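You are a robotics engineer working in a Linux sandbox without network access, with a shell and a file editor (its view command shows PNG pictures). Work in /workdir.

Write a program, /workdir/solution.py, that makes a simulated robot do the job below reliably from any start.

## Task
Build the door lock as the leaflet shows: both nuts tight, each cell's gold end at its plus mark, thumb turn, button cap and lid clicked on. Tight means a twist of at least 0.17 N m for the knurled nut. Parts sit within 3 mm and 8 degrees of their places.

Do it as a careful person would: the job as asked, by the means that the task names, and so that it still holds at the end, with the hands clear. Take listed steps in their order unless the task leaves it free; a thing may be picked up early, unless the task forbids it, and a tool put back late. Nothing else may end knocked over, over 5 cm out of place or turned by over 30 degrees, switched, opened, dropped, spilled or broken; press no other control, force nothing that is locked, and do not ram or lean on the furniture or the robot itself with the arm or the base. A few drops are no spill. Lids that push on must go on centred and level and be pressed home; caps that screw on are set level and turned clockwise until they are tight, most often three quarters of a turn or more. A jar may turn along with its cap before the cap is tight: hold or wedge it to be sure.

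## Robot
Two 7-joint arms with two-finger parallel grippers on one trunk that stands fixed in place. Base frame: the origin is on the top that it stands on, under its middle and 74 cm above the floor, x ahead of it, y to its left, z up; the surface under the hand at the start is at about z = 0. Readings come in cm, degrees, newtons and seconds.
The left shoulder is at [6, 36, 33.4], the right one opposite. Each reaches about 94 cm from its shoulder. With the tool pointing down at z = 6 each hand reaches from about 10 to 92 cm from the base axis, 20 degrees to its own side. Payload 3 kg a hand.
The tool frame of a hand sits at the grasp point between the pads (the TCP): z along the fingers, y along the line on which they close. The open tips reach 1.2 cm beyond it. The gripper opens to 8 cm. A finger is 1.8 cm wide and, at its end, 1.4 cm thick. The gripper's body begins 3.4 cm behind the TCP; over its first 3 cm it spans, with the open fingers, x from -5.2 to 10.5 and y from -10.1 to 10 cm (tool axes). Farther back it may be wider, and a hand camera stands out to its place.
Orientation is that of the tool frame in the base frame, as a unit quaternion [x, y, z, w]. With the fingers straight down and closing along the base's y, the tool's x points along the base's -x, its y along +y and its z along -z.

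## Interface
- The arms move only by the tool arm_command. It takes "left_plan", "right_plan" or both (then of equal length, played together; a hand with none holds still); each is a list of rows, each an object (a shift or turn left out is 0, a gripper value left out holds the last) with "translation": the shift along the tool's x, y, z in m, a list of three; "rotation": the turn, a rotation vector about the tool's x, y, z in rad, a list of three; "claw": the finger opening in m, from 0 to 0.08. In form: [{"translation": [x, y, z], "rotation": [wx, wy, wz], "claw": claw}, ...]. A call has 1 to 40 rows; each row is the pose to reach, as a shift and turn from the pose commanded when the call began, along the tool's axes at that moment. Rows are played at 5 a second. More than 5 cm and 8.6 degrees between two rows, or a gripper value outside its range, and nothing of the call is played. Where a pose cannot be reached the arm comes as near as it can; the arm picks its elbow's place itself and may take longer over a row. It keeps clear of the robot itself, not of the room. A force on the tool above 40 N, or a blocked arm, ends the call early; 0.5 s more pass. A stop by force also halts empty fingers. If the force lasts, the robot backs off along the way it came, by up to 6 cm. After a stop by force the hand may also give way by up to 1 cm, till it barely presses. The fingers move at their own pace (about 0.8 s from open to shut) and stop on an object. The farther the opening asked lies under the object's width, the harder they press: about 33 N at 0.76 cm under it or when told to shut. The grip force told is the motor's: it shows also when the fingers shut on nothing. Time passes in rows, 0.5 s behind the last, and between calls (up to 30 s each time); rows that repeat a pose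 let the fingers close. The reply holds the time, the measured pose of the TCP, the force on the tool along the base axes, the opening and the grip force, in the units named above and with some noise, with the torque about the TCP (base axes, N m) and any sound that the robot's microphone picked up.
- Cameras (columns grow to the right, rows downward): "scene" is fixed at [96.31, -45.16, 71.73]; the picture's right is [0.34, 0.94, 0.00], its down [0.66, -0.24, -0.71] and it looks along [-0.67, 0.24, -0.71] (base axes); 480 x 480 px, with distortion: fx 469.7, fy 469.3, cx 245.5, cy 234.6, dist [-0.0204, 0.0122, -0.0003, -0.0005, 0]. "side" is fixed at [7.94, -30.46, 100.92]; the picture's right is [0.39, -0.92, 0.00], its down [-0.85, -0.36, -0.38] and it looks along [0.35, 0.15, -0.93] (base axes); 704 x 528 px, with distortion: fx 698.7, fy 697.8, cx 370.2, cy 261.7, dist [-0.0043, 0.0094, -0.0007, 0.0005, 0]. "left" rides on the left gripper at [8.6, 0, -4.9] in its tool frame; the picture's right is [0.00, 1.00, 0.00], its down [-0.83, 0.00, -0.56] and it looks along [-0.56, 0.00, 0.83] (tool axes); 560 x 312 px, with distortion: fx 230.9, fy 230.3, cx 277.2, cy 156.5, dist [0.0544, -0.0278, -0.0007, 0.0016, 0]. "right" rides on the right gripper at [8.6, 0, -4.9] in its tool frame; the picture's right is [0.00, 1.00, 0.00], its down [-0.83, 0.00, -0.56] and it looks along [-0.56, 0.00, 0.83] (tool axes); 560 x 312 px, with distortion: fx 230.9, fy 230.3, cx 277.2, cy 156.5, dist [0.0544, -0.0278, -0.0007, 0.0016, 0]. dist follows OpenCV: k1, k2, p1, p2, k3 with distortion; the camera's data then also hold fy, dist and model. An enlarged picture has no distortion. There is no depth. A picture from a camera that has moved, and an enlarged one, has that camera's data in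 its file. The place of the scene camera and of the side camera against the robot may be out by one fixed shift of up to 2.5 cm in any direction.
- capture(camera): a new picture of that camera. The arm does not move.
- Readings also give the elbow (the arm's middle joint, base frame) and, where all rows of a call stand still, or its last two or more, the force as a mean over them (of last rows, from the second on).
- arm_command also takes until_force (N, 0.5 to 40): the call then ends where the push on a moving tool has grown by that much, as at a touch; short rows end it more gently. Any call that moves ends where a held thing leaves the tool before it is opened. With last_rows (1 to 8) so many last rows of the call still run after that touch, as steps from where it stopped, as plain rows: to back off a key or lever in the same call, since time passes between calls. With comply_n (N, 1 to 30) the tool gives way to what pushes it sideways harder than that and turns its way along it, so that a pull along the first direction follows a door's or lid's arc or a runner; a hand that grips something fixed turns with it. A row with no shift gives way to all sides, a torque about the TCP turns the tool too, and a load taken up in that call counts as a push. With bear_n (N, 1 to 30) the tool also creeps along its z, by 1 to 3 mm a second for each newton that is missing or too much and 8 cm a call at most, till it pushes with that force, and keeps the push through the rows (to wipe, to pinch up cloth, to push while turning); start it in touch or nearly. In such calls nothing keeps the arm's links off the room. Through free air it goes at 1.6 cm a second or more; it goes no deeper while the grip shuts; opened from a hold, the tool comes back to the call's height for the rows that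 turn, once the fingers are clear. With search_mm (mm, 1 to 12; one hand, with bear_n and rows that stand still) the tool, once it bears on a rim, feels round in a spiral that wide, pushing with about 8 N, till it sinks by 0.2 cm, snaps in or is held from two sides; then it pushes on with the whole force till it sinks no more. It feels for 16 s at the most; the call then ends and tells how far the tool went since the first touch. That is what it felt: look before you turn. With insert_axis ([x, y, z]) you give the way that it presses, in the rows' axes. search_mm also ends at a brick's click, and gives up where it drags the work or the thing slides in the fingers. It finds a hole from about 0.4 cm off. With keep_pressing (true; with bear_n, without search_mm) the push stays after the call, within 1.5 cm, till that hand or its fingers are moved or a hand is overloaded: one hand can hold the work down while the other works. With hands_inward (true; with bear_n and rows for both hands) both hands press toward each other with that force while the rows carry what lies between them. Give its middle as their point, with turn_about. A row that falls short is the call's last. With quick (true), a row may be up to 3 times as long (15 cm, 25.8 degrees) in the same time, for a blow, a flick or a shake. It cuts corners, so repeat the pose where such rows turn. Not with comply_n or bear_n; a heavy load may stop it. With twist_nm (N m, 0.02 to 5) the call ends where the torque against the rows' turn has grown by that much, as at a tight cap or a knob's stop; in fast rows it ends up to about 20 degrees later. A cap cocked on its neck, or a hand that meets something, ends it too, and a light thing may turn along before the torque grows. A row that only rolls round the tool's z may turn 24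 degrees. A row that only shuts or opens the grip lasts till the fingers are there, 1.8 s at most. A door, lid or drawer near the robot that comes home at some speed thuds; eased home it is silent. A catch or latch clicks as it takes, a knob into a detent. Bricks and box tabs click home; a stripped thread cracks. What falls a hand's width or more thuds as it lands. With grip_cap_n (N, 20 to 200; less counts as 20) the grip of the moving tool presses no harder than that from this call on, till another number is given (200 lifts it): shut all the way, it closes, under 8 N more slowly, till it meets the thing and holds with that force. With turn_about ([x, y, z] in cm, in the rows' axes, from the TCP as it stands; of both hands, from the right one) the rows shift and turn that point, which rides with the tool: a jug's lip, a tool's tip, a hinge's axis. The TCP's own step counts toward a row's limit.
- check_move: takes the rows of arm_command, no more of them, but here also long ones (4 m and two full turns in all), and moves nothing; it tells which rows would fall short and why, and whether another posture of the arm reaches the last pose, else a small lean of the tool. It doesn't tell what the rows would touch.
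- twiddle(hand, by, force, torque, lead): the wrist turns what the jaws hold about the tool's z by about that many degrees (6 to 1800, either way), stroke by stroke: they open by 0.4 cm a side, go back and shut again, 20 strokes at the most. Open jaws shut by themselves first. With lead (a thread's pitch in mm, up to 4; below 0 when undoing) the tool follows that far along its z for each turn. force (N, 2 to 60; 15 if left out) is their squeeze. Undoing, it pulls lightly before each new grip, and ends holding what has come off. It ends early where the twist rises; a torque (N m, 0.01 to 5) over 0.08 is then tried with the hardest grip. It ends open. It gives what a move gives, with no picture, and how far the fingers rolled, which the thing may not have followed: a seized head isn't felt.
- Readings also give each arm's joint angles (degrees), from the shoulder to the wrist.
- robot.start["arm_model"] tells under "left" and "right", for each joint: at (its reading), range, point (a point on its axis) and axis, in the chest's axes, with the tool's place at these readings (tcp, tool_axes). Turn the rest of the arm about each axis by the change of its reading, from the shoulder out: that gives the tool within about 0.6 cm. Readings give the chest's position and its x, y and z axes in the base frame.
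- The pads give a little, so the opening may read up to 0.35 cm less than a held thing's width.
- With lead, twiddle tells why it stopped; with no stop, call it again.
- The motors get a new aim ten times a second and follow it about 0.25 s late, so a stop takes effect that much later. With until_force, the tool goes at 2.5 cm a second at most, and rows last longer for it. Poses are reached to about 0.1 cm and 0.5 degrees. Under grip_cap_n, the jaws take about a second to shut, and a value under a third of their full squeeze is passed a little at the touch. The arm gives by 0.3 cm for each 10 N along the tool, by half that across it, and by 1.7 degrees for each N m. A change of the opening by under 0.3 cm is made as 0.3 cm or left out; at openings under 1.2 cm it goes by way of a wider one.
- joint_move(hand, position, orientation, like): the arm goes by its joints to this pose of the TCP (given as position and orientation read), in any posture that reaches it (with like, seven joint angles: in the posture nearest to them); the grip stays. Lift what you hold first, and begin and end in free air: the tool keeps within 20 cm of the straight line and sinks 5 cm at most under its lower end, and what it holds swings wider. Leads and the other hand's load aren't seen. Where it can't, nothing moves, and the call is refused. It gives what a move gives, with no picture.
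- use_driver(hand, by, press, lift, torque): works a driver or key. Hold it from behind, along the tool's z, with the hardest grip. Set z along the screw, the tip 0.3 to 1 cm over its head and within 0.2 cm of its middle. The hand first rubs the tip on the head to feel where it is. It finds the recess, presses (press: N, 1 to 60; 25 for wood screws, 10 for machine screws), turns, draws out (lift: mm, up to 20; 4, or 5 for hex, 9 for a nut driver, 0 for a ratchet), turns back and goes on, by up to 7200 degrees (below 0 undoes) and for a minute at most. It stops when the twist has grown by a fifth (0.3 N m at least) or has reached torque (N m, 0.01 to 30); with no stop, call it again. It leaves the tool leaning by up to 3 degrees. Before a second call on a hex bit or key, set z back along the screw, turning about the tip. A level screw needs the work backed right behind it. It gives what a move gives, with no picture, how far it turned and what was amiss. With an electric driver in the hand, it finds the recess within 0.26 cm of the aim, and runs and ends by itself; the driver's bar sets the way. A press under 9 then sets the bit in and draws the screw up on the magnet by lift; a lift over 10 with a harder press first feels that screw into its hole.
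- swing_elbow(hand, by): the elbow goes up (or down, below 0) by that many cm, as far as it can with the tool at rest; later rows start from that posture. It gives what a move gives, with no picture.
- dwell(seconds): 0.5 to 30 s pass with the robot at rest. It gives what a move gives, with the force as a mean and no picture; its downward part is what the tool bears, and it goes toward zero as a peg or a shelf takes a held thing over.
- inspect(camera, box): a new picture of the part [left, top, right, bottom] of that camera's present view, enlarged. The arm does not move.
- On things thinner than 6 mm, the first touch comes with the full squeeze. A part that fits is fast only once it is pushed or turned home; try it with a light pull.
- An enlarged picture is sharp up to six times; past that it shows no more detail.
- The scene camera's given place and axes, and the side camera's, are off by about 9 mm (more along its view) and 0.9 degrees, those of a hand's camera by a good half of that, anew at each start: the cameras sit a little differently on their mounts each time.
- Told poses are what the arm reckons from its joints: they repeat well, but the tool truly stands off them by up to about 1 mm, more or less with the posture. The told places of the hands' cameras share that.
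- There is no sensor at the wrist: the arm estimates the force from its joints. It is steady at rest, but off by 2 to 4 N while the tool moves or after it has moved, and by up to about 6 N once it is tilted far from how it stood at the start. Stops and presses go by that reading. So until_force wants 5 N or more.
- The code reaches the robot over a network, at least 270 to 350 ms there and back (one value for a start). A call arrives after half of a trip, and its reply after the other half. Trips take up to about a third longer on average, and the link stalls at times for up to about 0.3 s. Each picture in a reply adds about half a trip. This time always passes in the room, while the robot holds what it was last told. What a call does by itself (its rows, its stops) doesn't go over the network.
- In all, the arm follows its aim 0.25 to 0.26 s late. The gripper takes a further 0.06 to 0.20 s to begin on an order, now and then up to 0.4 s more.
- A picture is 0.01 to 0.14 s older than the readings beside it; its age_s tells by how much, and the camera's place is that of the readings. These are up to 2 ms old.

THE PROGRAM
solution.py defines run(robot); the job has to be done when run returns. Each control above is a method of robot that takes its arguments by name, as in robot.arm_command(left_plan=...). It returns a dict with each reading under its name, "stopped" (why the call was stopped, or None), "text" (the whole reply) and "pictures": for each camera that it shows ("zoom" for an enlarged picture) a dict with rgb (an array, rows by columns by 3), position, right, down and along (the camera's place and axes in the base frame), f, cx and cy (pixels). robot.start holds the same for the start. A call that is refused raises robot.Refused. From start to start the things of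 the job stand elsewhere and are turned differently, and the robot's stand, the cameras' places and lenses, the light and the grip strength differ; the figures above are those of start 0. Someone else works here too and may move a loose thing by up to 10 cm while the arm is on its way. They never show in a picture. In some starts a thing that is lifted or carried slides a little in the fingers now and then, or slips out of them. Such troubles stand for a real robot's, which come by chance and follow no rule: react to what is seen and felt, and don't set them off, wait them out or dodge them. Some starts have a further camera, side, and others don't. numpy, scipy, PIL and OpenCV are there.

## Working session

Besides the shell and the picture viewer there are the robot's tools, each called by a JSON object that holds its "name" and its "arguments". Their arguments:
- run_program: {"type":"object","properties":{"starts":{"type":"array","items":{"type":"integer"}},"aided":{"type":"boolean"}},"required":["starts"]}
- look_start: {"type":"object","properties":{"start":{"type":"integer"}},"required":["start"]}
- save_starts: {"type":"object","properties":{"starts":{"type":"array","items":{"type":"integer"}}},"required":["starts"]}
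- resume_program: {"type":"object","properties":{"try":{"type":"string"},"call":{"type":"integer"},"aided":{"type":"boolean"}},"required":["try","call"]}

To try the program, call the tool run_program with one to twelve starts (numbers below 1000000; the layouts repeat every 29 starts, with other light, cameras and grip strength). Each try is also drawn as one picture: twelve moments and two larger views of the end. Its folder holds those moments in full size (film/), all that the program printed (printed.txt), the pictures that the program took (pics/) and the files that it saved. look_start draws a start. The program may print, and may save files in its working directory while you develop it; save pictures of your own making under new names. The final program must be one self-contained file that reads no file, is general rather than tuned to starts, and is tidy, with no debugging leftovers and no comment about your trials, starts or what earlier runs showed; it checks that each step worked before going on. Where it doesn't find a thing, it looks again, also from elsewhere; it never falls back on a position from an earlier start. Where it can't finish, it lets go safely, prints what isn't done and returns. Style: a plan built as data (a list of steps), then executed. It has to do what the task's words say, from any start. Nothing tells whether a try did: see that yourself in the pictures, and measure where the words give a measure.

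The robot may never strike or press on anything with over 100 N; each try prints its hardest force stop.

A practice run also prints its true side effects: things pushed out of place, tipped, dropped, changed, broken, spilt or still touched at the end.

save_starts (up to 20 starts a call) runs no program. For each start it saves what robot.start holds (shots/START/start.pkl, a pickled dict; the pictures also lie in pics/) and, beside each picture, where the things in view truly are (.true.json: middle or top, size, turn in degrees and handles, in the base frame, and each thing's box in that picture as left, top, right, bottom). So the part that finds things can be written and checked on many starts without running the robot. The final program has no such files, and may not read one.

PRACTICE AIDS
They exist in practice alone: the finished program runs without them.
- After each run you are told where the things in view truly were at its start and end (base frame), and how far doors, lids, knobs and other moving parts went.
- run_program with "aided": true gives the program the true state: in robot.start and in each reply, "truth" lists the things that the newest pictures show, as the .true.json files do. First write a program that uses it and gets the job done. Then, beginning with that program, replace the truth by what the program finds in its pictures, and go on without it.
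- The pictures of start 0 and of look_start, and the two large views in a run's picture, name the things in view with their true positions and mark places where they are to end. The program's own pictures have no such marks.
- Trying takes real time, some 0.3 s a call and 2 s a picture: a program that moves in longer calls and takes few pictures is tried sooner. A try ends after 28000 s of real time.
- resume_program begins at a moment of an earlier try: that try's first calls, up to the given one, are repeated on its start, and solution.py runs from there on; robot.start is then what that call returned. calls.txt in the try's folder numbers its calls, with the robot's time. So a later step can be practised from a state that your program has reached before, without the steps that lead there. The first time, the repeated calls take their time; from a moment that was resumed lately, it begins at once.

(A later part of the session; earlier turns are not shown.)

```bash
cd /workdir && cat src/b_arm.py && cat src/c_motion.py
```

```text
# ---------------------------------------------------------------- the arms
# Joint angles are kept in the right arm's sense; the left arm reads its roll joints the other way.

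HANDS = ('left', 'right')
OTHER = {'left': 'right', 'right': 'left'}
SHOULDER = {'left': np.array([6.0, 36.0, 33.4]), 'right': np.array([6.0, -36.0, 33.4])}
SENSE = {'left': np.array([-1, 1, -1, 1, -1, 1, -1.0]), 'right': np.ones(7)}
MIRROR = {'left': np.array([1, -1, 1.0]), 'right': np.ones(3)}
JOINT_RANGE = np.array([[-164, 164], [-99, 99], [-164, 164], [6, 174], [-164, 164], [-33, 179], [-209, 119.0]])
LIMITS = {h: np.sort(JOINT_RANGE * SENSE[h][:, None], axis=1) for h in HANDS}
LINKS = np.array([[0, 0, 0], [0, 0, 0], [0, 0, 31.6], [8.25, 0, 0], [-8.25, 0, 38.4], [0, 0, 0], [-8.8, 0, 0]])
AXES = (2, 1, 2, 1, 2, 1, 2)
TOOL_LENGTH = 20.7
POINTING_DOWN = turn(y=180)
MOUNT = shift(8.6, 0, -4.9) @ turn(y=-34.2) @ turn(z=90)
TIP = 1.2
EMPTY_HAND = 4.0
CLEAR_HEIGHT = 14.0

# Spheres (x, y, z, radius) that cover each link in its own frame; the last list is in the tool frame.
LINK_SPHERES = [
    [(0, -7.3, 0, 5.8), (0, -3, 0, 5.8), (0, -4, -7, 5.6), (0, -1, -12.5, 5.6), (0, 0, -17, 5.8)],
    [(0, 7.3, 0, 5.8), (0, 3, 0, 5.8), (0, 4, 7, 5.6), (0, 1, 12.5, 5.6), (0, 0, 17, 5.8)],
    [(0, 0, -10, 5.8), (3, 2, -4.5, 5.8), (8.25, 6, 0, 5.5), (8.25, 2, 0, 5.7)],
    [(0, -2, 0, 5.7), (0, -6, 0, 5.5), (-5.2, -2, 4.5, 5.8), (-8.25, 0, 10, 5.8)],
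    [(0, 0, -23, 5.8), (0, 3, -18.5, 5.3), (0, 6.5, -14, 3.8), (0, 8.3, -10, 3.5), (0, 9.3, -6, 3.7),
     (0, 8.3, 0, 5), (0, 4.5, 0, 5.2)],
    [(0, -0.8, 0, 5.2), (-4.5, 0, -0.5, 5.2), (-8.8, 0, -4, 5), (-8.8, 0, 1, 5)],
    [(0, 0, -13, 5.1), (0, -6, -12.3, 3.4), (0, 0, -7, 3.5), (0, 4, -6.7, 3.3), (0, -4, -6.7, 3.3),
     (0, 7.2, -6.3, 3.1), (0, -7.2, -6.3, 3.1), (0, 7.2, -9.5, 3.1), (0, -7.2, -9.5, 3.1),
     (-3, 0, -6, 2.3), (-3, 0, -9, 2.3), (5.3, 0, -8, 1.5), (8.5, 0, -5.9, 2.3)],
]
SPHERE_LINK = np.concatenate([[k] * len(s) for k, s in enumerate(LINK_SPHERES)])
SPHERES = np.vstack(LINK_SPHERES)
SPHERES[SPHERE_LINK == 6, 2] += TOOL_LENGTH
FOOT_SPHERES = np.array([(0, 0, 10, 5.9), (0.3, 0, 3, 7.2), (-6, 0, 5, 7.5), (-3, 5, -1, 5), (-3, -5, -1, 5),
                         (-10.5, 4.5, 0, 5.8), (-10.5, -4.5, 0, 5.8)])
# The robot keeps a margin between its arms, and stays out of a cylinder (radius, height) round each foot.
OWN_MARGIN = 2.2
FOOT_ZONE = (10.1, 13.9)
MAST_SPHERES = np.array([(0, 0, 2.5, 5.6), (3, 0, 9.5, 4.4), (-2, 0, 9.5, 4.4), (-7, 0, 9.5, 4.4)]
                        + [(0.23 * (12 - z), 0, z, 2.8) for z in np.arange(14, 76, 3.5)] + [(-17, 0, 85, 13)])
STAND_SPHERES = np.vstack([MAST_SPHERES] + [FOOT_SPHERES + [*SHOULDER[h][:2], 0, 0] for h in HANDS])


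def rotations(axis, angles):
    """Rotation matrices about y (axis 1) or z (axis 2)."""
    c, s = np.cos(np.radians(angles)), np.sin(np.radians(angles))
    R = np.zeros(np.shape(angles) + (3, 3))
    i, j = (2, 0) if axis == 1 else (0, 1)
    R[..., axis, axis], R[..., i, i], R[..., j, j], R[..., j, i], R[..., i, j] = 1, c, c, s, -s
    return R


def link_frames(hand, q):
    """Axes (n, 7, 3, 3) and origins (n, 7, 3) of the links for postures q (n, 7)."""
    R, p = np.eye(3), np.tile(SHOULDER[hand], (len(q), 1))
    axes, origins = [], []
    for k in range(7):
        p = p + R @ LINKS[k]
        R = R @ rotations(AXES[k], q[:, k])
        axes.append(R)
        origins.append(p)
    return np.stack(axes, 1), np.stack(origins, 1)


def tool_pose(hand, q):
    R, p = link_frames(hand, np.array([q]))
    T = pose(p[0, 6] + TOOL_LENGTH * R[0, 6, :, 2])
    T[:3, :3] = R[0, 6]
    return T


def tool_points(hand, q):
    R, p = link_frames(hand, q)
    return p[:, 6] + TOOL_LENGTH * R[:, 6, :, 2]


def tool_at(xyz, yaw=0.0, lean=0.0):
    """The tool pointing down, camera behind it as seen along `yaw`, tips leant toward the camera's side."""
    return pose(xyz, yaw) @ POINTING_DOWN @ turn(y=lean)


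def postures(hand, T, step=4.0):
    """All postures that give this tool pose, for rolls of the last joint `step` apart."""
    q7 = np.tile(np.arange(*LIMITS[hand][6], step), 2)
    branch = np.repeat([1, -1], len(q7) // 2)
    R6 = T[:3, :3] @ rotations(2, -q7)
    back = SHOULDER[hand] - (apply(T, [0, 0, -TOOL_LENGTH]) - R6 @ LINKS[6])
    upper, fore = LINKS[2] + LINKS[3], LINKS[4]
    with np.errstate(invalid='ignore'):
        bend = np.arccos((norm(back) ** 2 - upper @ upper - fore @ fore) / (2 * norm(upper) * norm(fore)))
        q4 = np.degrees(bend + np.arctan2(upper[0], upper[2]) - np.arctan2(fore[0], fore[2]))
        v4 = -(rotations(1, -q4) @ upper + fore)
        v6 = np.einsum('nji,nj->ni', R6, back)
        q6 = np.degrees(branch * np.arccos(v4[:, 2] / np.hypot(v6[:, 0], v6[:, 2])) - np.arctan2(v6[:, 0], v6[:, 2]))
    v5 = np.einsum('nij,nj->ni', rotations(1, q6), v6)
    q5 = np.degrees(np.arctan2(0, v4[:, 0]) - np.arctan2(v5[:, 1], v5[:, 0]))
    R3 = R6 @ rotations(1, -q6) @ rotations(2, -q5) @ rotations(1, -q4)
    q1 = np.degrees(np.arctan2(R3[:, 1, 2], R3[:, 0, 2]))
    q2 = np.degrees(np.arccos(R3[:, 2, 2].clip(-1, 1)))
    q3 = np.degrees(np.arctan2(R3[:, 2, 1], -R3[:, 2, 0]))
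    q = np.vstack([np.c_[wrap(np.c_[q1 + flip, sign * q2, q3 + flip, q4, q5, q6]), q7]
                   for sign, flip in ((1, 0), (-1, 180))])
    return q[limit_room(hand, q) > 0]


def limit_room(hand, q):
    return np.minimum(q - LIMITS[hand][:, 0], LIMITS[hand][:, 1] - q).min(-1)


def follow(hand, q, T, steps=4):
    """The postures through which the least joint motion takes the tool straight to T."""
    start = tool_pose(hand, q)
    path = [np.array(q, float)]
    for k in range(1, steps + 1):
        goal, q = between(start, T, k / steps), path[-1].copy()
        for _ in range(3):
            R, p = (a[0] for a in link_frames(hand, q[None]))
            tcp = p[6] + TOOL_LENGTH * R[6, :, 2]
            axes = R[np.arange(7), :, AXES]
            J = np.c_[np.cross(axes, tcp - p), 30 * axes].T
            miss = np.r_[goal[:3, 3] - tcp, 30 * cv2.Rodrigues(goal[:3, :3] @ R[6].T)[0][:, 0]]
            q += np.degrees(J.T @ np.linalg.solve(J @ J.T + 0.01 * np.eye(6), miss))
        path.append(q)


def between(A, B, share):
    return A @ twist(untwist(inv(A) @ B) * share)


def sphere_centres(hand, q):
    R, p = link_frames(hand, q)
    return np.einsum('nkij,kj->nki', R[:, SPHERE_LINK], SPHERES[:, :3] * MIRROR[hand]) + p[:, SPHERE_LINK]


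# ---------------------------------------------------------------- moving clear of things

class Trouble(Exception):
    """A step did not work; the program may try it again."""


class Impasse(Exception):
    """The job cannot be brought any further."""


class Refusal(Trouble):
    """The robot would not do a call."""


class Snag(Trouble):
    """Something is in a hand's way."""


class Shortfall(Snag):
    """An arm cannot go as far as it was sent."""


# What may end one try at a step: trouble with the work, or a view or posture that the numerics cannot handle.
SETBACKS = (Trouble, ArithmeticError, LookupError, ValueError, RuntimeError, cv2.error)
SELF_PAIRS = np.array([(i, j) for i, j in itertools.combinations(range(len(SPHERES)), 2)
                       if SPHERE_LINK[j] - SPHERE_LINK[i] >= 4
                       or SPHERE_LINK[i] == 4 and SPHERE_LINK[j] == 6 and SPHERES[i, 2] < -5])
GENTLE = 0.6
JOINT_WEIGHT = np.array([1, 1, 1, 1, 0.6, 0.6, 0.35])
FOLDS = ((-44, 140), (-30, 125), (-35, 105), (-20, 85), (-25, 75))


def folded(way, shoulder, elbow):
    """An arm drawn in toward its own foot, with the tool pointing down."""
    return np.array([way, shoulder, 0, elbow, 0, 180 - shoulder - elbow, 0.0])


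class Room:
    """What the links must keep clear of: the robot itself, the table, walls and tall things.

    The robot stops short of itself unasked, so where there is no other way that margin may be cut by `daring`.
    """

    def __init__(self):
        self.walls = np.zeros((0, 4))
        self.tall, self.daring = [], 0.0
        self.posture, self.parked = {}, {}
        self.refused = {hand: [] for hand in HANDS}
        self.random = np.random.default_rng(0)

    def furnish(self, base, stand):
        """Sets the walls behind and beside the work, and a place for each arm to wait that is far from the work."""
        feet = apply(inv(base), list(SHOULDER.values()))[:, 0]
        back = apply(inv(base), stand.points.mean(0))[1] + 4
        self.walls = np.array([(0, -1, 0, back), (1, 0, 0, max(64, 14 - feet.min())),
                               (-1, 0, 0, max(64, 14 + feet.max()))]) @ inv(base)
        self.tall = [stand]
        places = [*itertools.product(range(-40, 41, 16), range(-20, 21, 10)), *itertools.product((-9, 0, 9), (-4, 4))]
        tools = [base @ tool_at((x, y, 5), yaw) for x, y in places for yaw in range(0, 360, 90)]
        self.parked = {}
        self.parked = {hand: self.waiting_posture(hand, base, tools) for hand in HANDS}

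    def waiting_posture(self, hand, base, tools):
        """The folded posture that is least in the way of the other arm at these tool poses, and easy to swing to."""
        theirs = np.vstack([self.choices(OTHER[hand], T)[0][:1] for T in tools])
        if not len(theirs):
            raise Trouble('the work is out of reach')
        centres = sphere_centres(OTHER[hand], theirs).reshape(-1, 3)
        toward = np.degrees(np.arctan2(*(base[:3, 3] - SHOULDER[hand])[1::-1]))

        def cost(q):
            gaps = cdist(centres, sphere_centres(hand, q[None])[0]).reshape(len(theirs), -1).min(1)
            cramped = max(0, 3 - self.clearance(hand, np.linspace(np.r_[toward, q[1:]], q, 16), {}).min())
            overhead = max(0, 55 - norm((tool_pose(hand, q) - base)[:2, 3]))
            return abs(q[0] - toward) / 30 - q[3] / 25 + 8 * np.clip(26 - gaps, 0, 14).mean() + 3 * cramped + overhead / 6

        return min((folded(way, *bend) for way in range(-150, 151, 15) for bend in FOLDS), key=cost)

    def clearance(self, hand, q, others, load=0.0):
        """The least gap of each posture, with the other arm as in `others` and a ball of radius `load` in hand."""
        centres, radii, links = sphere_centres(hand, q), SPHERES[:, 3], SPHERE_LINK
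        i, j = SELF_PAIRS.T
        own = [norm(centres[:, i] - centres[:, j]) - radii[i] - radii[j] - np.where(links[i] < 2, OWN_MARGIN, -0.5)]
        gaps = [centres[..., 2] - radii + np.where(links < 6, -4.5, 2)]
        for shoulder in SHOULDER.values():
            outer = centres[:, links >= 2]
            beyond = np.stack([norm((outer - shoulder)[..., :2]), outer[..., 2]], -1) - FOOT_ZONE
            own.append(norm(beyond.clip(0)) + beyond.max(-1).clip(None, 0) - radii[links >= 2])
        if load:
            centres = np.concatenate([centres, tool_points(hand, q)[:, None]], 1)
            radii, links = np.r_[radii, load], np.r_[links, 6]
        fixed = STAND_SPHERES
        if OTHER[hand] in others:
            other = sphere_centres(OTHER[hand], others[OTHER[hand]][None])[0]
            fixed = np.vstack([fixed, np.c_[other, SPHERES[:, 3] + OWN_MARGIN]])
        outer = links >= 2
        apart = cdist(centres[:, outer].reshape(-1, 3), fixed[:, :3]) - fixed[:, 3]
        own.append(apart.min(1).reshape(len(q), -1) - radii[outer])
        gaps += [centres[:, outer] @ wall[:3] + wall[3] - radii[outer] for wall in self.walls]
        gaps += [(centres @ s.planes[:, :3].T + s.planes[:, 3]).max(-1) - radii for s in self.tall]
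        return np.minimum(np.hstack(own).min(1) + self.daring, np.hstack(gaps).min(1))

    def hides(self, eye, points, hand=None):
        """Which points the robot hides from an eye, not counting the hand that carries the eye."""
        balls = np.vstack([STAND_SPHERES] + [np.c_[sphere_centres(h, self.posture[h][None])[0], SPHERES[:, 3]]
                                             [(SPHERE_LINK < 6) | (h != hand)] for h in HANDS])
        rays, centres = points - eye, balls[:, :3] - eye
        share = (rays @ centres.T / norm(rays)[:, None] ** 2).clip(0, 1)
        return (norm(share[..., None] * rays[:, None] - centres) < balls[:, 3]).any(1)

    def strain(self, hand, q):
        """How awkward each posture is, or how like one that the robot refused; infinite where it is not free."""
        spare, gap = limit_room(hand, q), self.clearance(hand, q, self.parked)
        cost = ((q[:, 2] / 50) ** 2 + (q[:, 4] / 60) ** 2 + 25 / spare.clip(1) + 6 / gap.clip(0.5, 8)
                + (np.minimum(q[:, 3] - 60, 0) / 15) ** 2
                + sum(8 * np.exp(-(norm((q - refused)[:, :6]) / 40) ** 2) for refused in self.refused[hand]))
        return np.where((spare > 7) & (gap > 0.7), cost, np.inf)

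    def choices(self, hand, T):
        """Free postures for a tool pose with their costs, the most comfortable first."""
        q = postures(hand, T)
        q = q[(limit_room(hand, q) > 13) & (np.abs(q[:, 2]) < 100) & (np.abs(q[:, 4]) < 120) & (q[:, 3] > 35)]
        cost = self.strain(hand, q) if len(q) else np.zeros(0)
        order = np.argsort(cost)[:np.isfinite(cost).sum()]
        return q[order], cost[order]

    def route(self, hand, start, goal, load):
        """Postures through which straight joint moves lead to the goal, well above the work."""
        ends = np.array([start, goal])
        at_ends = self.clearance(hand, ends, self.posture, load) - 0.3
        floor = min(CLEAR_HEIGHT + 2, tool_points(hand, ends)[:, 2].min()) - 1.5

        def free(a, b):
            q = np.linspace(a, b, 2 + int(np.abs(JOINT_WEIGHT * (b - a)).max() / 2))
            level = link_frames(hand, q)[0][:, 6, 2, 2].max() < -0.2
            need = (at_ends + (cdist(q * JOINT_WEIGHT, ends * JOINT_WEIGHT) - 15).clip(0) / 15).min(1).clip(None, 2.5)
            return (level and tool_points(hand, q)[:, 2].min() > floor
                    and np.all(self.clearance(hand, q, self.posture, load) > need))

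        if free(start, goal):
            return [goal]
        trees = [[[start]], [[goal]]]
        for attempt in range(2500):
            aim = self.random.normal(start + self.random.random() * (goal - start), (15 + attempt / 25) * JOINT_WEIGHT)
            aim = aim.clip(LIMITS[hand][:, 0] + 14, LIMITS[hand][:, 1] - 14)
            grown = []
            for tree in trees:
                path = min(tree, key=lambda p: norm(JOINT_WEIGHT * (p[-1] - aim)))
                for share in (1.0, 0.3):
                    step = path[-1] + share * (aim - path[-1])
                    if free(path[-1], step):
                        tree.append(path + [step])
                        grown += [tree[-1]] * (share == 1)
                        break
            if len(grown) == 2:
                path, short = grown[0] + grown[1][-2::-1], [start]
                while len(path) > 1:
                    path = path[next((k for k in range(len(path) - 1, 1, -1) if free(path[0], path[k])), 1):]
                    short.append(path[0])
                return short[1:]
        raise Trouble(f'no free way for the {hand} arm')

    def lowered(self, hand, q, height, load):
        """A posture like this one with the tool down at a height, if that is free."""
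        T = tool_pose(hand, q)
        way = follow(hand, q, shift(z=min(0, height - T[2, 3])) @ T)
        free = (limit_room(hand, way) > 13) & (self.clearance(hand, way, self.posture, load) > 2.5)
        return way[max(0, [*free, False].index(False) - 1)]


class Arm:
    """One arm with its hand and camera.

    `load` is how far what it holds stands out from the grasp point, and `overhead` the posture that it last travelled to.
    """

    def __init__(self, name, link, room):
        self.name, self.link, self.room = name, link, room
        self.lens = Picture(link.robot.start['pictures'][name])
        self.mount = np.eye(4)
        self.load = 0.0
        self.aim, self.overhead = self.at, self.q

    def reading(self, key):
        return np.array(self.link.readings[f'{self.name}_{key}'], float)

    @property
    def at(self):
        T = pose(self.reading('position'))
        T[:3, :3] = Rotation.from_quat(self.reading('orientation')).as_matrix()
        return T

    @property
    def q(self):
        return self.reading('joint angles') * SENSE[self.name]

    @property
    def width(self):
        return float(self.reading('gripper_width'))

    def can_reach(self, goal):
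        return self.room.strain(self.name, follow(self.name, self.q, goal)[1:]).max() < np.inf

    def play(self, rows, **options):
        return self.link.call('arm_command', **{f'{self.name}_plan': rows}, **options)

    def path(self, poses, **options):
        """Goes through poses, one a row. With until_force or twist_nm it tells whether it was stopped."""
        moves = [untwist(inv(self.aim) @ T) for T in poses]
        stopped = self.play([{'translation': (move[:3] / 100).tolist(), 'rotation': np.radians(move[3:]).tolist()}
                             for move in moves], **options)['stopped']
        astray = norm(untwist(inv(poses[-1]) @ self.at) / [1, 1, 1, 5, 5, 5]) > 0.7
        self.aim = self.at if stopped or astray else poses[-1]
        if astray and not stopped:
            self.room.refused[self.name].append(self.q)
            raise Shortfall(f'the {self.name} hand did not get where it was sent')
        if stopped and not options:
            raise Trouble(f'the {self.name} hand was stopped')
        return bool(stopped)

    def line(self, goal, pace=GENTLE, **options):
        """Goes straight, `pace` cm a row."""
        move = untwist(inv(self.aim) @ goal)
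        count = int(np.clip(np.ceil(max(norm(move[:3]) / pace, norm(move[3:]) / 7)), 1, 40))
        return self.path([between(self.aim, goal, k / count) for k in range(1, count + 1)], **options)

    def roll(self, angle):
        """Turns the hand quickly about its own axis."""
        count = int(abs(angle) / 23) + 1
        self.path([self.aim @ turn(z=angle * k / count) for k in range(1, count + 1)])

    def grip(self, opening, **options):
        if self.play([{'claw': float(np.clip(opening, 0, 8)) / 100}], **options)['stopped']:
            self.aim = self.at
        return self.width

    def release(self, opening):
        """Opens the fingers, and wider for as long as they still clamp something."""
        for wider in opening + np.array([0, 0.4, 0.8]):
            if self.grip(wider) < wider - 0.15 or self.reading('grip_force') < 8:
                break

    def travel(self, goal):
        """Goes by the joints to a posture on a way that is clear, and level if the hand holds something.

        The robot finds its own way past a piece that it refuses.
        """
        corners, pieces = [self.q, *self.room.route(self.name, self.q, goal, self.load or EMPTY_HAND)], []
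        for start, end in zip(corners, corners[1:]):
            way = tool_points(self.name, np.linspace(start, end, 9))
            bow = norm(way - np.linspace(way[0], way[-1], 9)).max()
            count = 1 + int(max(np.sqrt(bow / (1.5 if self.load else 5)), np.abs(JOINT_WEIGHT * (end - start)).max() / 70))
            pieces.extend(np.linspace(start, end, count + 1)[1:])
        height = tool_points(self.name, np.array([self.q, goal]))[:, 2].max()
        for q in pieces[:-1]:
            with suppress(Refusal):
                self.swing(self.room.lowered(self.name, q, height, self.load) if self.load else q)
        try:
            self.swing(goal)
        except Refusal:
            self.room.refused[self.name].append(goal)
            raise
        self.overhead = goal

    def swing(self, q):
        T = tool_pose(self.name, q)
        stopped = self.link.call('joint_move', hand=self.name, position=T[:3, 3].tolist(),
                                 orientation=Rotation.from_matrix(T[:3, :3]).as_quat().tolist(),
                                 like=(q * SENSE[self.name]).tolist())['stopped']
        self.aim = T
        if stopped or norm((self.at - T)[:3, 3]) > 2:
            self.aim = self.at
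            raise Trouble(f'the {self.name} arm was stopped on its way')

    def picture(self, box=None):
        if box is None:
            data = self.link.call('capture', camera=self.name)['pictures'][self.name]
        else:
            data = self.link.call('inspect', camera=self.name, box=[int(round(b)) for b in box])['pictures']['zoom']
        picture = Picture(data)
        picture.tool = picture.told @ inv(MOUNT)
        picture.tool[:3, 3] = self.reading('position')
        picture.at = picture.tool @ MOUNT @ self.mount
        return picture

    def close_up(self, points, most=4.0):
        """A picture enlarged to just hold these points."""
        self.lens.at = self.at @ MOUNT @ self.mount
        size = np.array([self.lens.width, self.lens.height])
        uv = self.lens.project(points).clip(0, size)
        half = size / 2 * np.clip(np.max((np.ptp(uv, axis=0) + 16) / size), 1 / most, 1)
        middle = np.clip((uv.min(0) + uv.max(0)) / 2, half, size - half)
        return self.picture(np.r_[middle - half, middle + half])


class Link:
    """The robot, with its newest readings and the number of clicks that it has heard."""

    def __init__(self, robot, room):
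        self.robot, self.room, self.readings, self.clicks = robot, room, {}, 0
        self.note(robot.start)

    def note(self, reply):
        self.readings.update(reply)
        for hand in HANDS:
            self.room.posture[hand] = np.array(self.readings[f'{hand}_joint angles'], float) * SENSE[hand]

    def call(self, control, **arguments):
        try:
            reply = getattr(self.robot, control)(**arguments)
        except self.robot.Refused as refusal:
            raise Refusal(f'{control} was refused: {refusal}') from None
        self.note(reply)
        self.clicks += 'snap' in str(reply.get('heard'))
        return reply
```

```bash
cd /workdir && cat src/i_steps.py src/j_work.py
```

```text
# ---------------------------------------------------------------- the leaflet's steps

@dataclass(eq=False)
class Step:
    """A part and its seat in the base's frame.

    The part meets its guides `entry` above the seat and is let go `stop` above it. `finish` is what makes it fast,
    and `spots` are the places along its y at which it is pressed, one after the other.
    """
    kind: Kind
    seat: np.ndarray
    entry: float
    finish: str = ''
    stop: float = 0.0
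    spots: tuple = (0.0,)

    @property
    def slack(self):
        """How far short the part may stop and still be in its guides; a cell rests on its springs."""
        return 0.35 if self.finish == 'press' else min(0.3, 0.45 * (self.entry - self.stop))

    @property
    def sink(self):
        """How far the part goes down on a thread."""
        return self.stop if self.finish == 'screw' else 0.0


COVER_SEAT = shift(4.3, 0, DECK)
COVER_TOP = DECK + 3.4


def leaflet_steps(plus_ends):
    """The plan, for a holder with its plus marks at these ends (1 or -1 along y).

    A cell is pressed down at its plus end first, so that the nub does not catch on the holder's wall.
    What clicks on is pressed a second time, to send it right home.
    """
    return [*(Step(CELL, pose((x, 0, DECK), 90 - 90 * end), 1.0, 'press', 0.65, (2.9, -2.9)) for x, end in zip(SLOTS, plus_ends)),
            Step(BUZZER, shift(*RING, DECK), 0.4),
            Step(BOLT, shift(BOLT_PIN[0] + 2.14, BOLT_PIN[1], DECK), 1.05),
            Step(BOARD, shift(1.3, -3.22, 2.2), 0.75),
            Step(MOTOR, shift(*CRADLE, DECK), 0.4),
            Step(LARGE_GEAR, shift(*SPINDLE, 2.2), 4.55),
            Step(SMALL_GEAR, shift(*POST, 2.2), 1.75),
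            Step(COVER, COVER_SEAT, 5.1),
            *(Step(NUT, shift(*stud, COVER_TOP), 0.9, 'screw', 0.6) for stud in STUDS),
            Step(CAP, COVER_SEAT @ shift(*STEM, 3.4), 0.65, 'click', spots=(0, 0)),
            Step(TURN, shift(*SPINDLE, DECK + 4.6), 0.5, 'click', spots=(0, 0)),
            Step(LID, shift(-6.3, 0, DECK), 3.4, 'click', spots=(0, 0))]


# ---------------------------------------------------------------- handling the parts
# How far a pose may be off its guess, along and about the axes.

LYING = (0.4, 0.4, 0.04, 0.05, 0.05, 5)
STANDING = (0.2, 0.2, 0.15, 0.05, 0.05, 0.3)
SLIDING = (0.2, 0.2, 0.004, 0.05, 0.05, 0.3)
HELD_LEVEL = (0.5, 0.1, 0.5, 0.1, 0.1, 2)
HELD_TILTED = (0.5, 0.1, 0.5, 2, 12, 3)
SEATED = (0.3, 0.3, 0.3, 3, 3, 4)
SPIRAL = np.array([(r * np.cos(84 * r), r * np.sin(84 * r), -0.18) for r in 0.34 * np.sqrt(np.linspace(0, 1, 75))])
NUT_TORQUE_NM = (0.21, 0.3)
NUT_LEAD = 0.1 / 360


class Builder(Station):
    """Carries out the steps.

    `carry` is what a hand holds now, with the hold as last seen, and `tried` the newest plan. `seated` holds for each
    step the Carry that has brought its part into the seat. `upset` tells that fitted parts may have been disturbed.
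    """

    def __init__(self, robot):
        super().__init__(robot)
        self.planner = Planner(self.room, self.bench)
        self.carry = self.tried = None
        self.seated, self.upset = {}, False

    def in_seat(self, step):
        return step in self.seated and self.seated[step].thing in self.bench.things

    def undone(self, steps):
        return [step for step in steps if not (self.in_seat(step) and self.seated[step].fast)]

    def attempt(self, step, work):
        """Clears the hands and looks for what has gone, then tries some work on a step and tells what that tells."""
        self.tried, self.room.daring = None, 0.0
        try:
            self.clear_hands()
            while self.bench.gaps:
                self.seek(self.bench.gaps.pop())
            return work()
        except SETBACKS as trouble:
            print(f'Trouble with the {step.kind.name}: {trouble}.')
            self.upset = True
            if self.tried:
                self.planner.shun(self.tried, 15 if isinstance(trouble, Snag) and not self.carry else 4)
        return False

    def make_way(self, steps):
        """Moves the parts that the growing lock would shut in to a better place, while it is still low."""
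        def fetch(step, earlier):
            carry = self.plan(step, self.planner.shut_in(step, earlier), early=True)
            if carry:
                self.take(carry)
                self.set_down(sure=True)
            return not carry

        for k, step in enumerate(steps):
            any(self.attempt(step, partial(fetch, step, steps[:k])) for _ in range(5))

    def build(self, steps):
        """Works on the first step that is not done, till there is none."""
        tries = Counter()
        while left := self.undone(steps):
            tries[left[0]] += 1
            if tries[left[0]] > 40:
                raise Impasse(f'the {left[0].kind.name} could not be fitted')
            if self.attempt(left[0], partial(self.advance, left[0])):
                self.planner.failed.clear()

    def advance(self, step):
        """Brings a step's part, or one that has fallen on the work, a move further; tells whether the step is done."""
        self.adopt(step)
        perched = [thing for thing in self.bench.things if thing.perched]
        if self.upset and not perched:
            return self.audit()
        if self.in_seat(step):
            self.go(self.arms[self.seated[step].hand], self.seated[step].put.above)
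            return self.finish(step)
        for _ in range(2):
            if not (perched or self.bench.loose(step.kind)):
                self.seek(self.base.xy)
            things = [thing for thing in self.bench.things if thing.perched] or self.bench.loose(step.kind)
            carry = self.plan(step, things)
            if carry:
                break
            for thing in things:
                self.bench.forget(thing)
                self.seek(self.bench.gaps.pop())
        else:
            raise Impasse(f'no hand can take the {step.kind.name}' if things else f'the {step.kind.name} is not to be found')
        self.upset |= carry.thing.perched
        if carry.push is not None:
            return self.nudge(carry)
        self.take(carry)
        if carry.direct:
            self.seated[step] = self.fit_in(step)
            return self.finish(step)
        if carry.thing.fallen:
            self.planner.shun(carry, 2)
        return self.set_down(sure=not carry.thing.fallen)

    def adopt(self, step):
        """Counts a nut that is found upright on its stud as seated, since it cannot be lifted off the thread."""
        seat = self.base.at @ step.seat
        for thing in self.bench.loose(step.kind) if step.sink else ():
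            off = inv(seat) @ thing.at @ thing.kind.rest
            if norm(off[:2, 3]) < 0.4 and off[2, 3] < step.entry and tilt_of(off) < 10:
                self.bench.things.remove(thing)
                nut, start = Thing(step.kind, seat, fitted=True), seat @ shift(z=step.stop)
                carry = self.planner.direct(step, nut, start, start, self.planner.fitting(step, start))
                self.bench.things.append(nut)
                trace('adopted', untwist(off), carry and carry.hand)
                if not carry:
                    raise Impasse('no hand can turn the nut')
                self.seated[step] = replace(carry, turned=max(step.sink - off[2, 3], 0) / NUT_LEAD)

    def plan(self, step, things, early=False):
        self.tried = self.planner.best(step, things, early)
        carry = self.tried; carry and trace('==', carry.thing.kind.name, 'direct' if carry.direct else 'nudging' if carry.push is not None else 'clearing' if carry.thing.perched else 'righting' if tilt_of(carry.put.part) > 3 else 'relay', carry.hand, carry.cost, carry.width, np.degrees(np.arccos(-carry.hold[2, 2])), self.link.readings['t'], 'daring', self.room.daring, 'early' * early)
        return self.tried

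    def audit(self):
        """Looks whether the parts that only rest in their seats are still there; one that is not is to be fitted anew."""
        def lies_open(thing):
            return not blocked(thing.middle + [0, 0, 999], thing.middle[None], self.bench.solids(thing.xy, 0, [thing, self.base]))[0]

        things = [self.seated[step].thing for step in self.seated if self.in_seat(step) and step.finish in ('', 'press')]
        misses, pictures = {thing: 0 for thing in things if lies_open(thing)}, []
        while misses and len(pictures) < 3:
            arm = self.go_look(np.mean([thing.middle for thing in misses], axis=0), (25, 30), earlier=pictures)
            arm.grip(8)
            pictures.append(arm.picture())
            for thing in [thing for thing in misses if self.shows(arm, pictures[-1], thing) > 0.6]:
                misses[thing] += 1
                if self.is_seated(arm, thing, self.base, inv(self.base.at) @ thing.at):
                    del misses[thing]
        trace('audit', len(things), len(pictures), [(t.kind.name, n) for t, n in misses.items()])
        self.upset = False
        for thing in filter(misses.get, misses):
            self.bench.things.remove(thing)
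            known = list(self.bench.things)
            self.seek(thing.xy)
            if all(norm(found.middle - thing.middle) < 0.35 for found in self.bench.things if found not in known):
                self.bench.things = [*known, thing]

    # -- taking and putting

    def come_over(self, carry):
        """Brings the hand close over a thing and makes sure how it lies; gives the tool's pose for taking it."""
        arm, thing, kind = self.arms[carry.hand], carry.thing, carry.thing.kind

        def confirm():
            if thing in self.bench.things and not thing.perched and not self.examine(arm, thing):
                self.bench.forget(thing)
            if thing not in self.bench.things or thing.kind is not kind or norm(apply(thing.at - carry.take.part, kind.points)).max() > 2:
                raise Trouble('it does not lie as it did')

        self.go(arm, carry.take.above)
        arm.grip(carry.take.opening)
        thing.at = carry.take.part
        self.notice(arm)
        confirm()
        hold = carry.hold @ shift(y=carry.side)
        tool = thing.at @ hold
        self.approach(arm, raised(tool, max(thing.points[:, 2].max() + TIP + 1, tool[2, 3] + 2.5)))
        if thing.strayed:
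            confirm()
        view = self.view(arm, arm.close_up(thing.surround(0.3)), thing)
        at, edges = fit([view], thing.kind.solids, thing.at, LYING)
        trace('near', untwist(inv(thing.at) @ at), edges, truly(self.link, kind.part, at @ kind.rest))
        if edges < 0.35:
            self.phantoms.append(thing.middle)
            self.bench.forget(thing)
            raise Trouble('it is not under the hand')
        thing.at = at
        if hand_gap(at @ hold, hand_boxes(carry.take.opening), self.bench.skin(thing.xy, 12 + kind.radius, [thing])) < -0.1:
            raise Snag('there is no room for the fingers')
        return at @ hold

    def take(self, carry):
        arm, thing = self.arms[carry.hand], carry.thing
        self.approach(arm, self.come_over(carry))
        width = arm.grip(0)
        self.carry = replace(carry, width=width)
        arm.load = max(EMPTY_HAND, norm(apply(inv(carry.hold), thing.kind.points)).max() + 1)
        trace('grip', untwist(inv(thing.at @ carry.hold) @ arm.at), width, carry.width, arm.reading('grip_force'))
        if not -0.2 - (0.4 if thing.perched else 0.14) * carry.width < width - carry.width < 0.3 + thing.perched:
            self.let_go(arm, carry.take.opening, thing.at)
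            if thing.perched:
                self.bench.forget(thing)
            raise Trouble('the fingers did not get it right')
        self.rise(arm, thing.kind.lift)

    def nudge(self, carry):
        """Shoves a thing gently with the shut fingertips; it then has to be found again."""
        arm, thing = self.arms[carry.hand], carry.thing
        self.planner.shun(carry, 10)
        arm.grip(0)
        self.go(arm, carry.take.above)
        tool = thing.at @ carry.hold
        self.approach(arm, shift(z=2) @ tool)
        arm.line(tool, 0.25, until_force=8)
        stopped = arm.line(shift(*carry.push) @ arm.aim, 0.25, until_force=10)
        trace('nudged', carry.push, (arm.at - tool)[:3, 3], stopped)
        self.bench.forget(thing)
        arm.line(shift(*-0.3 * carry.push / norm(carry.push)) @ arm.aim)

    def approach(self, arm, goal):
        if arm.line(goal, 0.5, until_force=12):
            raise Snag('the hand met something')

    def look_in_hand(self, arm):
        """Sets the hold right by a picture, since a part may lie off the middle or slide in the fingers."""
        carry, thing = self.carry, self.carry.thing
        if abs(arm.width - carry.width) > 0.2 + 0.1 * carry.width:
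            raise Trouble('it has slipped')
        thing.at = arm.at @ inv(carry.hold)
        view = self.view(arm, arm.close_up(thing.surround(0.5)), thing)
        tool, solids = view[0].tool, placed(thing.kind.solids, inv(carry.hold))
        level, tilted = (max((fit([view], solids, tool, spread, 0.5, tool @ shift(z=slid)) for slid in (0, 0.45)),
                             key=lambda found: found[1]) for spread in (HELD_LEVEL, HELD_TILTED))
        seen, edges = tilted if tilted[1] > level[1] + 0.08 else level
        trace('in hand', untwist(inv(tool) @ level[0]), level[1], untwist(inv(tool) @ tilted[0]), tilted[1], arm.width)
        if edges < 0.4:
            raise Trouble('it lies askew in the fingers')
        carry.hold = carry.hold @ inv(seen) @ tool

    def let_go(self, arm, opening, at):
        self.carry.thing.at, self.carry, arm.load = at, None, 0.0
        arm.release(opening)

    def set_down(self, sure):
        """Puts the held thing on the table. Unless it is sure to stay as it is put, it has to be found again."""
        arm, thing, put = self.arms[self.carry.hand], self.carry.thing, self.carry.put
        self.go(arm, put.above)
        with suppress(Trouble):
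            self.look_in_hand(arm)
        goal = put.part @ self.carry.hold
        if not arm.line(shift(z=1.5) @ goal, 0.5, until_force=10):
            arm.line(shift(z=-0.1) @ goal, 0.2, until_force=8)
        trace('set down', (arm.at - goal)[:3, 3], arm.reading('force'))
        self.let_go(arm, put.opening, put.part)
        if not sure or (arm.at - goal)[2, 3] > 0.6:
            self.bench.forget(thing)
        self.rise(arm)

    def clear_hands(self):
        """Puts aside what a hand still holds, or notes that it has gone."""
        if self.carry:
            arm, thing = self.arms[self.carry.hand], self.carry.thing
            if arm.grip(0) < 0.3:
                trace('DROPPED', thing.kind.name, arm.at[:3, 3], [(T[:3, 3].round(1).tolist(), t) for T, t in true_now(self.link, thing.kind.part)])
                self.let_go(arm, 3, pose((*arm.at[:2, 3], 0)))
                self.bench.forget(thing)
            else:
                self.rise(arm, thing.kind.lift)
                self.carry = self.planner.aside(self.carry) or replace(self.carry, put=self.carry.take)
                self.set_down(sure=False)

    def withdraw(self):
        """Sets down what a hand still holds and takes both hands away from the work."""
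        for move in 2 * [self.clear_hands, *(partial(self.park, arm) for arm in self.arms.values())]:
            with suppress(*SETBACKS):
                move()

    # -- fitting

    def host(self, step):
        """What the step's part is set on, and that thing's pose in the base's frame."""
        return (self.bench.first(COVER), COVER_SEAT) if step.kind is CAP else (self.base, np.eye(4))

    def sight(self, arm, picture, host):
        """The pose at which a picture shows a host; the cover counts as a piece of the base once it is on."""
        covers = [thing for thing in self.bench.things if thing.kind is COVER and thing.fitted and thing is not host]
        view, solids = self.view(arm, picture, host, *covers), host.kind.solids + placed(COVER.solids, COVER_SEAT) * len(covers)
        for spread in (STANDING, SLIDING):
            seen, edges = fit([view], solids, host.at, spread)
            trace('host', untwist(inv(host.at) @ seen), edges)
            if edges > 0.35 and abs((seen - host.at)[2, 3]) < 0.22:
                return seen
        return host.at

    def fit_in(self, step):
        """Brings the held part into its seat, lets it go and gives the Carry that did so."""
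        carry, arm = self.carry, self.arms[self.carry.hand]
        host, home = self.host(step)
        self.go(arm, carry.put.above)
        carry.clicks = self.link.clicks
        for _ in range(2):
            place = self.line_up(arm, step, host, inv(self.base.at @ home) @ carry.put.part)
            if self.lower(arm, step, place) or self.is_caught(arm, step):
                break
        else:
            raise Trouble('it does not go into its seat')
        if step.sink:
            place[:2, 3] = (arm.at @ inv(carry.hold))[:2, 3]
            self.stroke(arm, place, carry)
        self.let_go(arm, carry.put.opening, shift(z=-step.stop) @ place)
        carry.thing.fitted = True
        return carry

    def is_caught(self, arm, step):
        """Lifts a part that has not gone down into its seat; tells whether a thread holds it there all the same."""
        start = arm.aim
        if step.sink and arm.line(shift(z=0.8) @ start, 0.12, until_force=12):
            trace('caught', (arm.at - start)[:3, 3], arm.reading('force'))
            arm.line(start)
            return True
        arm.line(shift(z=step.entry + 0.5) @ start)
        return False

    def line_up(self, arm, step, host, seat):
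        """Holds the part near its seat, sees both in one view and brings it over the seat; tells where to let it go."""
        over = shift(z=step.entry - step.stop)
        asides = np.arange(2 * step.kind.radius - 7.6, 0, -1.5)
        hover = shift(z=2.3 if len(asides) else 1.3) @ over
        tool = hover @ host.at @ seat @ self.carry.hold
        aside = next((x for x in asides if arm.can_reach(tool @ shift(-x))), 0)
        arm.line(tool @ shift(-aside))
        self.look_in_hand(arm)
        place = self.sight(arm, arm.picture(), host) @ seat
        place = pose(place[:3, 3], yaw_of(place))
        if aside:
            arm.line(hover @ place @ self.carry.hold)
        self.approach(arm, shift(z=0.4) @ over @ place @ self.carry.hold)
        trace('over seat', untwist(inv(arm.aim) @ arm.at), arm.reading('force'))
        return place

    def lower(self, arm, step, place):
        """Lowers the part by feel; where it catches, slides it round in a spiral. Tells whether it got down."""
        goal, level, pieces = place @ self.carry.hold, np.inf, []
        off = np.zeros(3)
        while True:
            stopped = arm.line(shift(*off[:2], -0.1) @ goal, 0.12, until_force=8)
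            off = (arm.at - goal)[:3, 3]
            trace('down', stopped, off, arm.reading('force'), truly(self.link, step.kind, place))
            if arm.width < 0.3:
                raise Trouble('it has slipped')
            if off[2] < step.slack:
                arm.line(shift(*off) @ goal)
                return True
            if off[2] < level - 0.1:
                level, pieces = off[2], np.array_split(off * [level < np.inf, level < np.inf, 1] + SPIRAL, 5)
            if not pieces:
                return False
            stopped = arm.path([shift(*point) @ goal for point in pieces.pop(0)], until_force=14)
            off = (arm.at - goal)[:3, 3]
            trace('slid', stopped, off, arm.reading('force'))

    def finish(self, step):
        """Makes a seated part fast, draws the hand back and looks at the result."""
        carry = self.seated[step]
        arm, fast = self.arms[carry.hand], True
        if step.finish == 'screw':
            fast = self.screw(arm, step, carry)
        elif step.finish:
            fast = all(self.press(arm, carry.thing, spot, carry.clicks + (step.finish == 'click')) for spot in step.spots)
        self.rise(arm)
        host, home = self.host(step)
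        seat = inv(self.base.at @ home) @ shift(z=-step.stop) @ carry.put.part
        carry.thing.at = host.at @ seat
        arms = itertools.chain([arm], (self.go_look(carry.thing.at[:3, 3], (distance,)) for distance in (22, 30)))
        carry.rounds += 1
        if not fast and carry.rounds > 1 or not any(self.is_seated(looking, carry.thing, host, seat) for looking in arms):
            self.bench.forget(carry.thing)
            raise Trouble('it is not in its seat')
        if not fast:
            raise Trouble('it is not fast')
        carry.fast = True
        return True

    def press(self, arm, thing, spot, clicks):
        """Presses a part with the shut fingertips; tells whether it went down and the clicks have been heard."""
        top = tool_at(apply(thing.at, [0, spot, thing.kind.height + TIP]), yaw_of(arm.aim @ POINTING_DOWN))
        over = shift(z=1.2) @ top
        if arm.width > 0.3:
            arm.line(raised(arm.aim, over[2, 3]))
            arm.grip(0)
        arm.line(over, 1)
        for across, force in ((0, 24), (0.4, 30), (-0.4, 30), (0, 35)):
            arm.line(top @ shift(across, 0, 1.5), 0.1, until_force=force)
            down = (arm.at - top)[2, 3] < 0.32 and self.link.clicks >= clicks
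            trace('pressed', (arm.at - top)[:3, 3], arm.reading('force'), self.link.clicks - clicks, truly(self.link, thing.kind, thing.at))
            arm.line(over)
            if down:
                return True
        return False

    def stroke(self, arm, nut, carry):
        """Turns the gripped nut clockwise about its axis; tells by how much, and whether it stalled."""
        start, roll = arm.aim, carry.put.roll
        stalled = arm.path([nut @ pose((0, 0, -angle * NUT_LEAD), -angle) @ inv(nut) @ start
                            for angle in np.linspace(0, roll, 2 + int(roll / 8))[1:]],
                           twist_nm=float(np.clip(0.009 * arm.reading('grip_force'), *NUT_TORQUE_NM)))
        turned = untwist(inv(start) @ arm.at)[5]
        carry.turned += turned
        trace('stroke', turned, stalled, (arm.at - nut)[:3, 3], arm.reading('force'), arm.reading('ft_torque'), arm.width, truly(self.link, NUT, nut))
        return turned, stalled

    def screw(self, arm, step, carry):
        """Turns the nut down stroke by stroke; tells whether it stands the twist, with fresh grips as well."""
        nut, stalls, limit = carry.thing.at, 0, carry.turned + 1.5 * step.sink / NUT_LEAD
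        arm.grip(carry.put.opening)
        while carry.turned < limit:
            height = max(step.sink - carry.turned * NUT_LEAD, 0)
            start = shift(z=height) @ nut @ holding(NUT.grips[0], 0)
            arm.roll(untwist(inv(arm.aim) @ start)[5])
            arm.line(start)
            held = arm.grip(0) > NUT.grips[0].width - 0.7
            turned, stalled = self.stroke(arm, nut, carry) if held else (0, False)
            stalls = stalled * (1 + stalls * (turned < 30))
            arm.grip(carry.put.opening)
            if not held or stalls >= (2 if height < 0.07 else 5):
                trace('screwed', carry.turned, stalls, self.link.readings['t'])
                return held
        return False

    def is_seated(self, arm, thing, host, seat):
        """Whether a close look shows a part in its seat on the host, and the right way round."""
        picture = arm.close_up(thing.surround(4))
        seen = self.sight(arm, picture, host)
        at, edges = fit([self.view(arm, picture, thing)], thing.kind.solids, seen @ seat, SEATED)
        off = untwist(inv(seen @ seat) @ at)
        colours, reversed_colours = (likeness(picture, thing.kind, at @ way) for way in EITHER_WAY)
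        trace('seated', off, edges, colours, reversed_colours, truly(self.link, thing.kind, host.at @ seat))
        return edges > 0.45 and colours > max(0.35, reversed_colours - 0.15) and np.all(np.abs(off) < (0.5, 0.5, 0.6, 7, 7, 8))


def run(robot):
    builder = B[0] = Builder(robot)
    steps = leaflet_steps((1, 1, 1, 1))
    try:
        steps = leaflet_steps(builder.survey())
        builder.make_way(steps)
        builder.build(steps)
    except (Impasse, *SETBACKS) as trouble:
        print(f'Stopped: {trouble}.')
    finally:
        builder.withdraw()
    left = builder.undone(steps)
    print('Not done: ' + ', '.join(step.kind.name for step in left) if left else 'The lock is built.')
```

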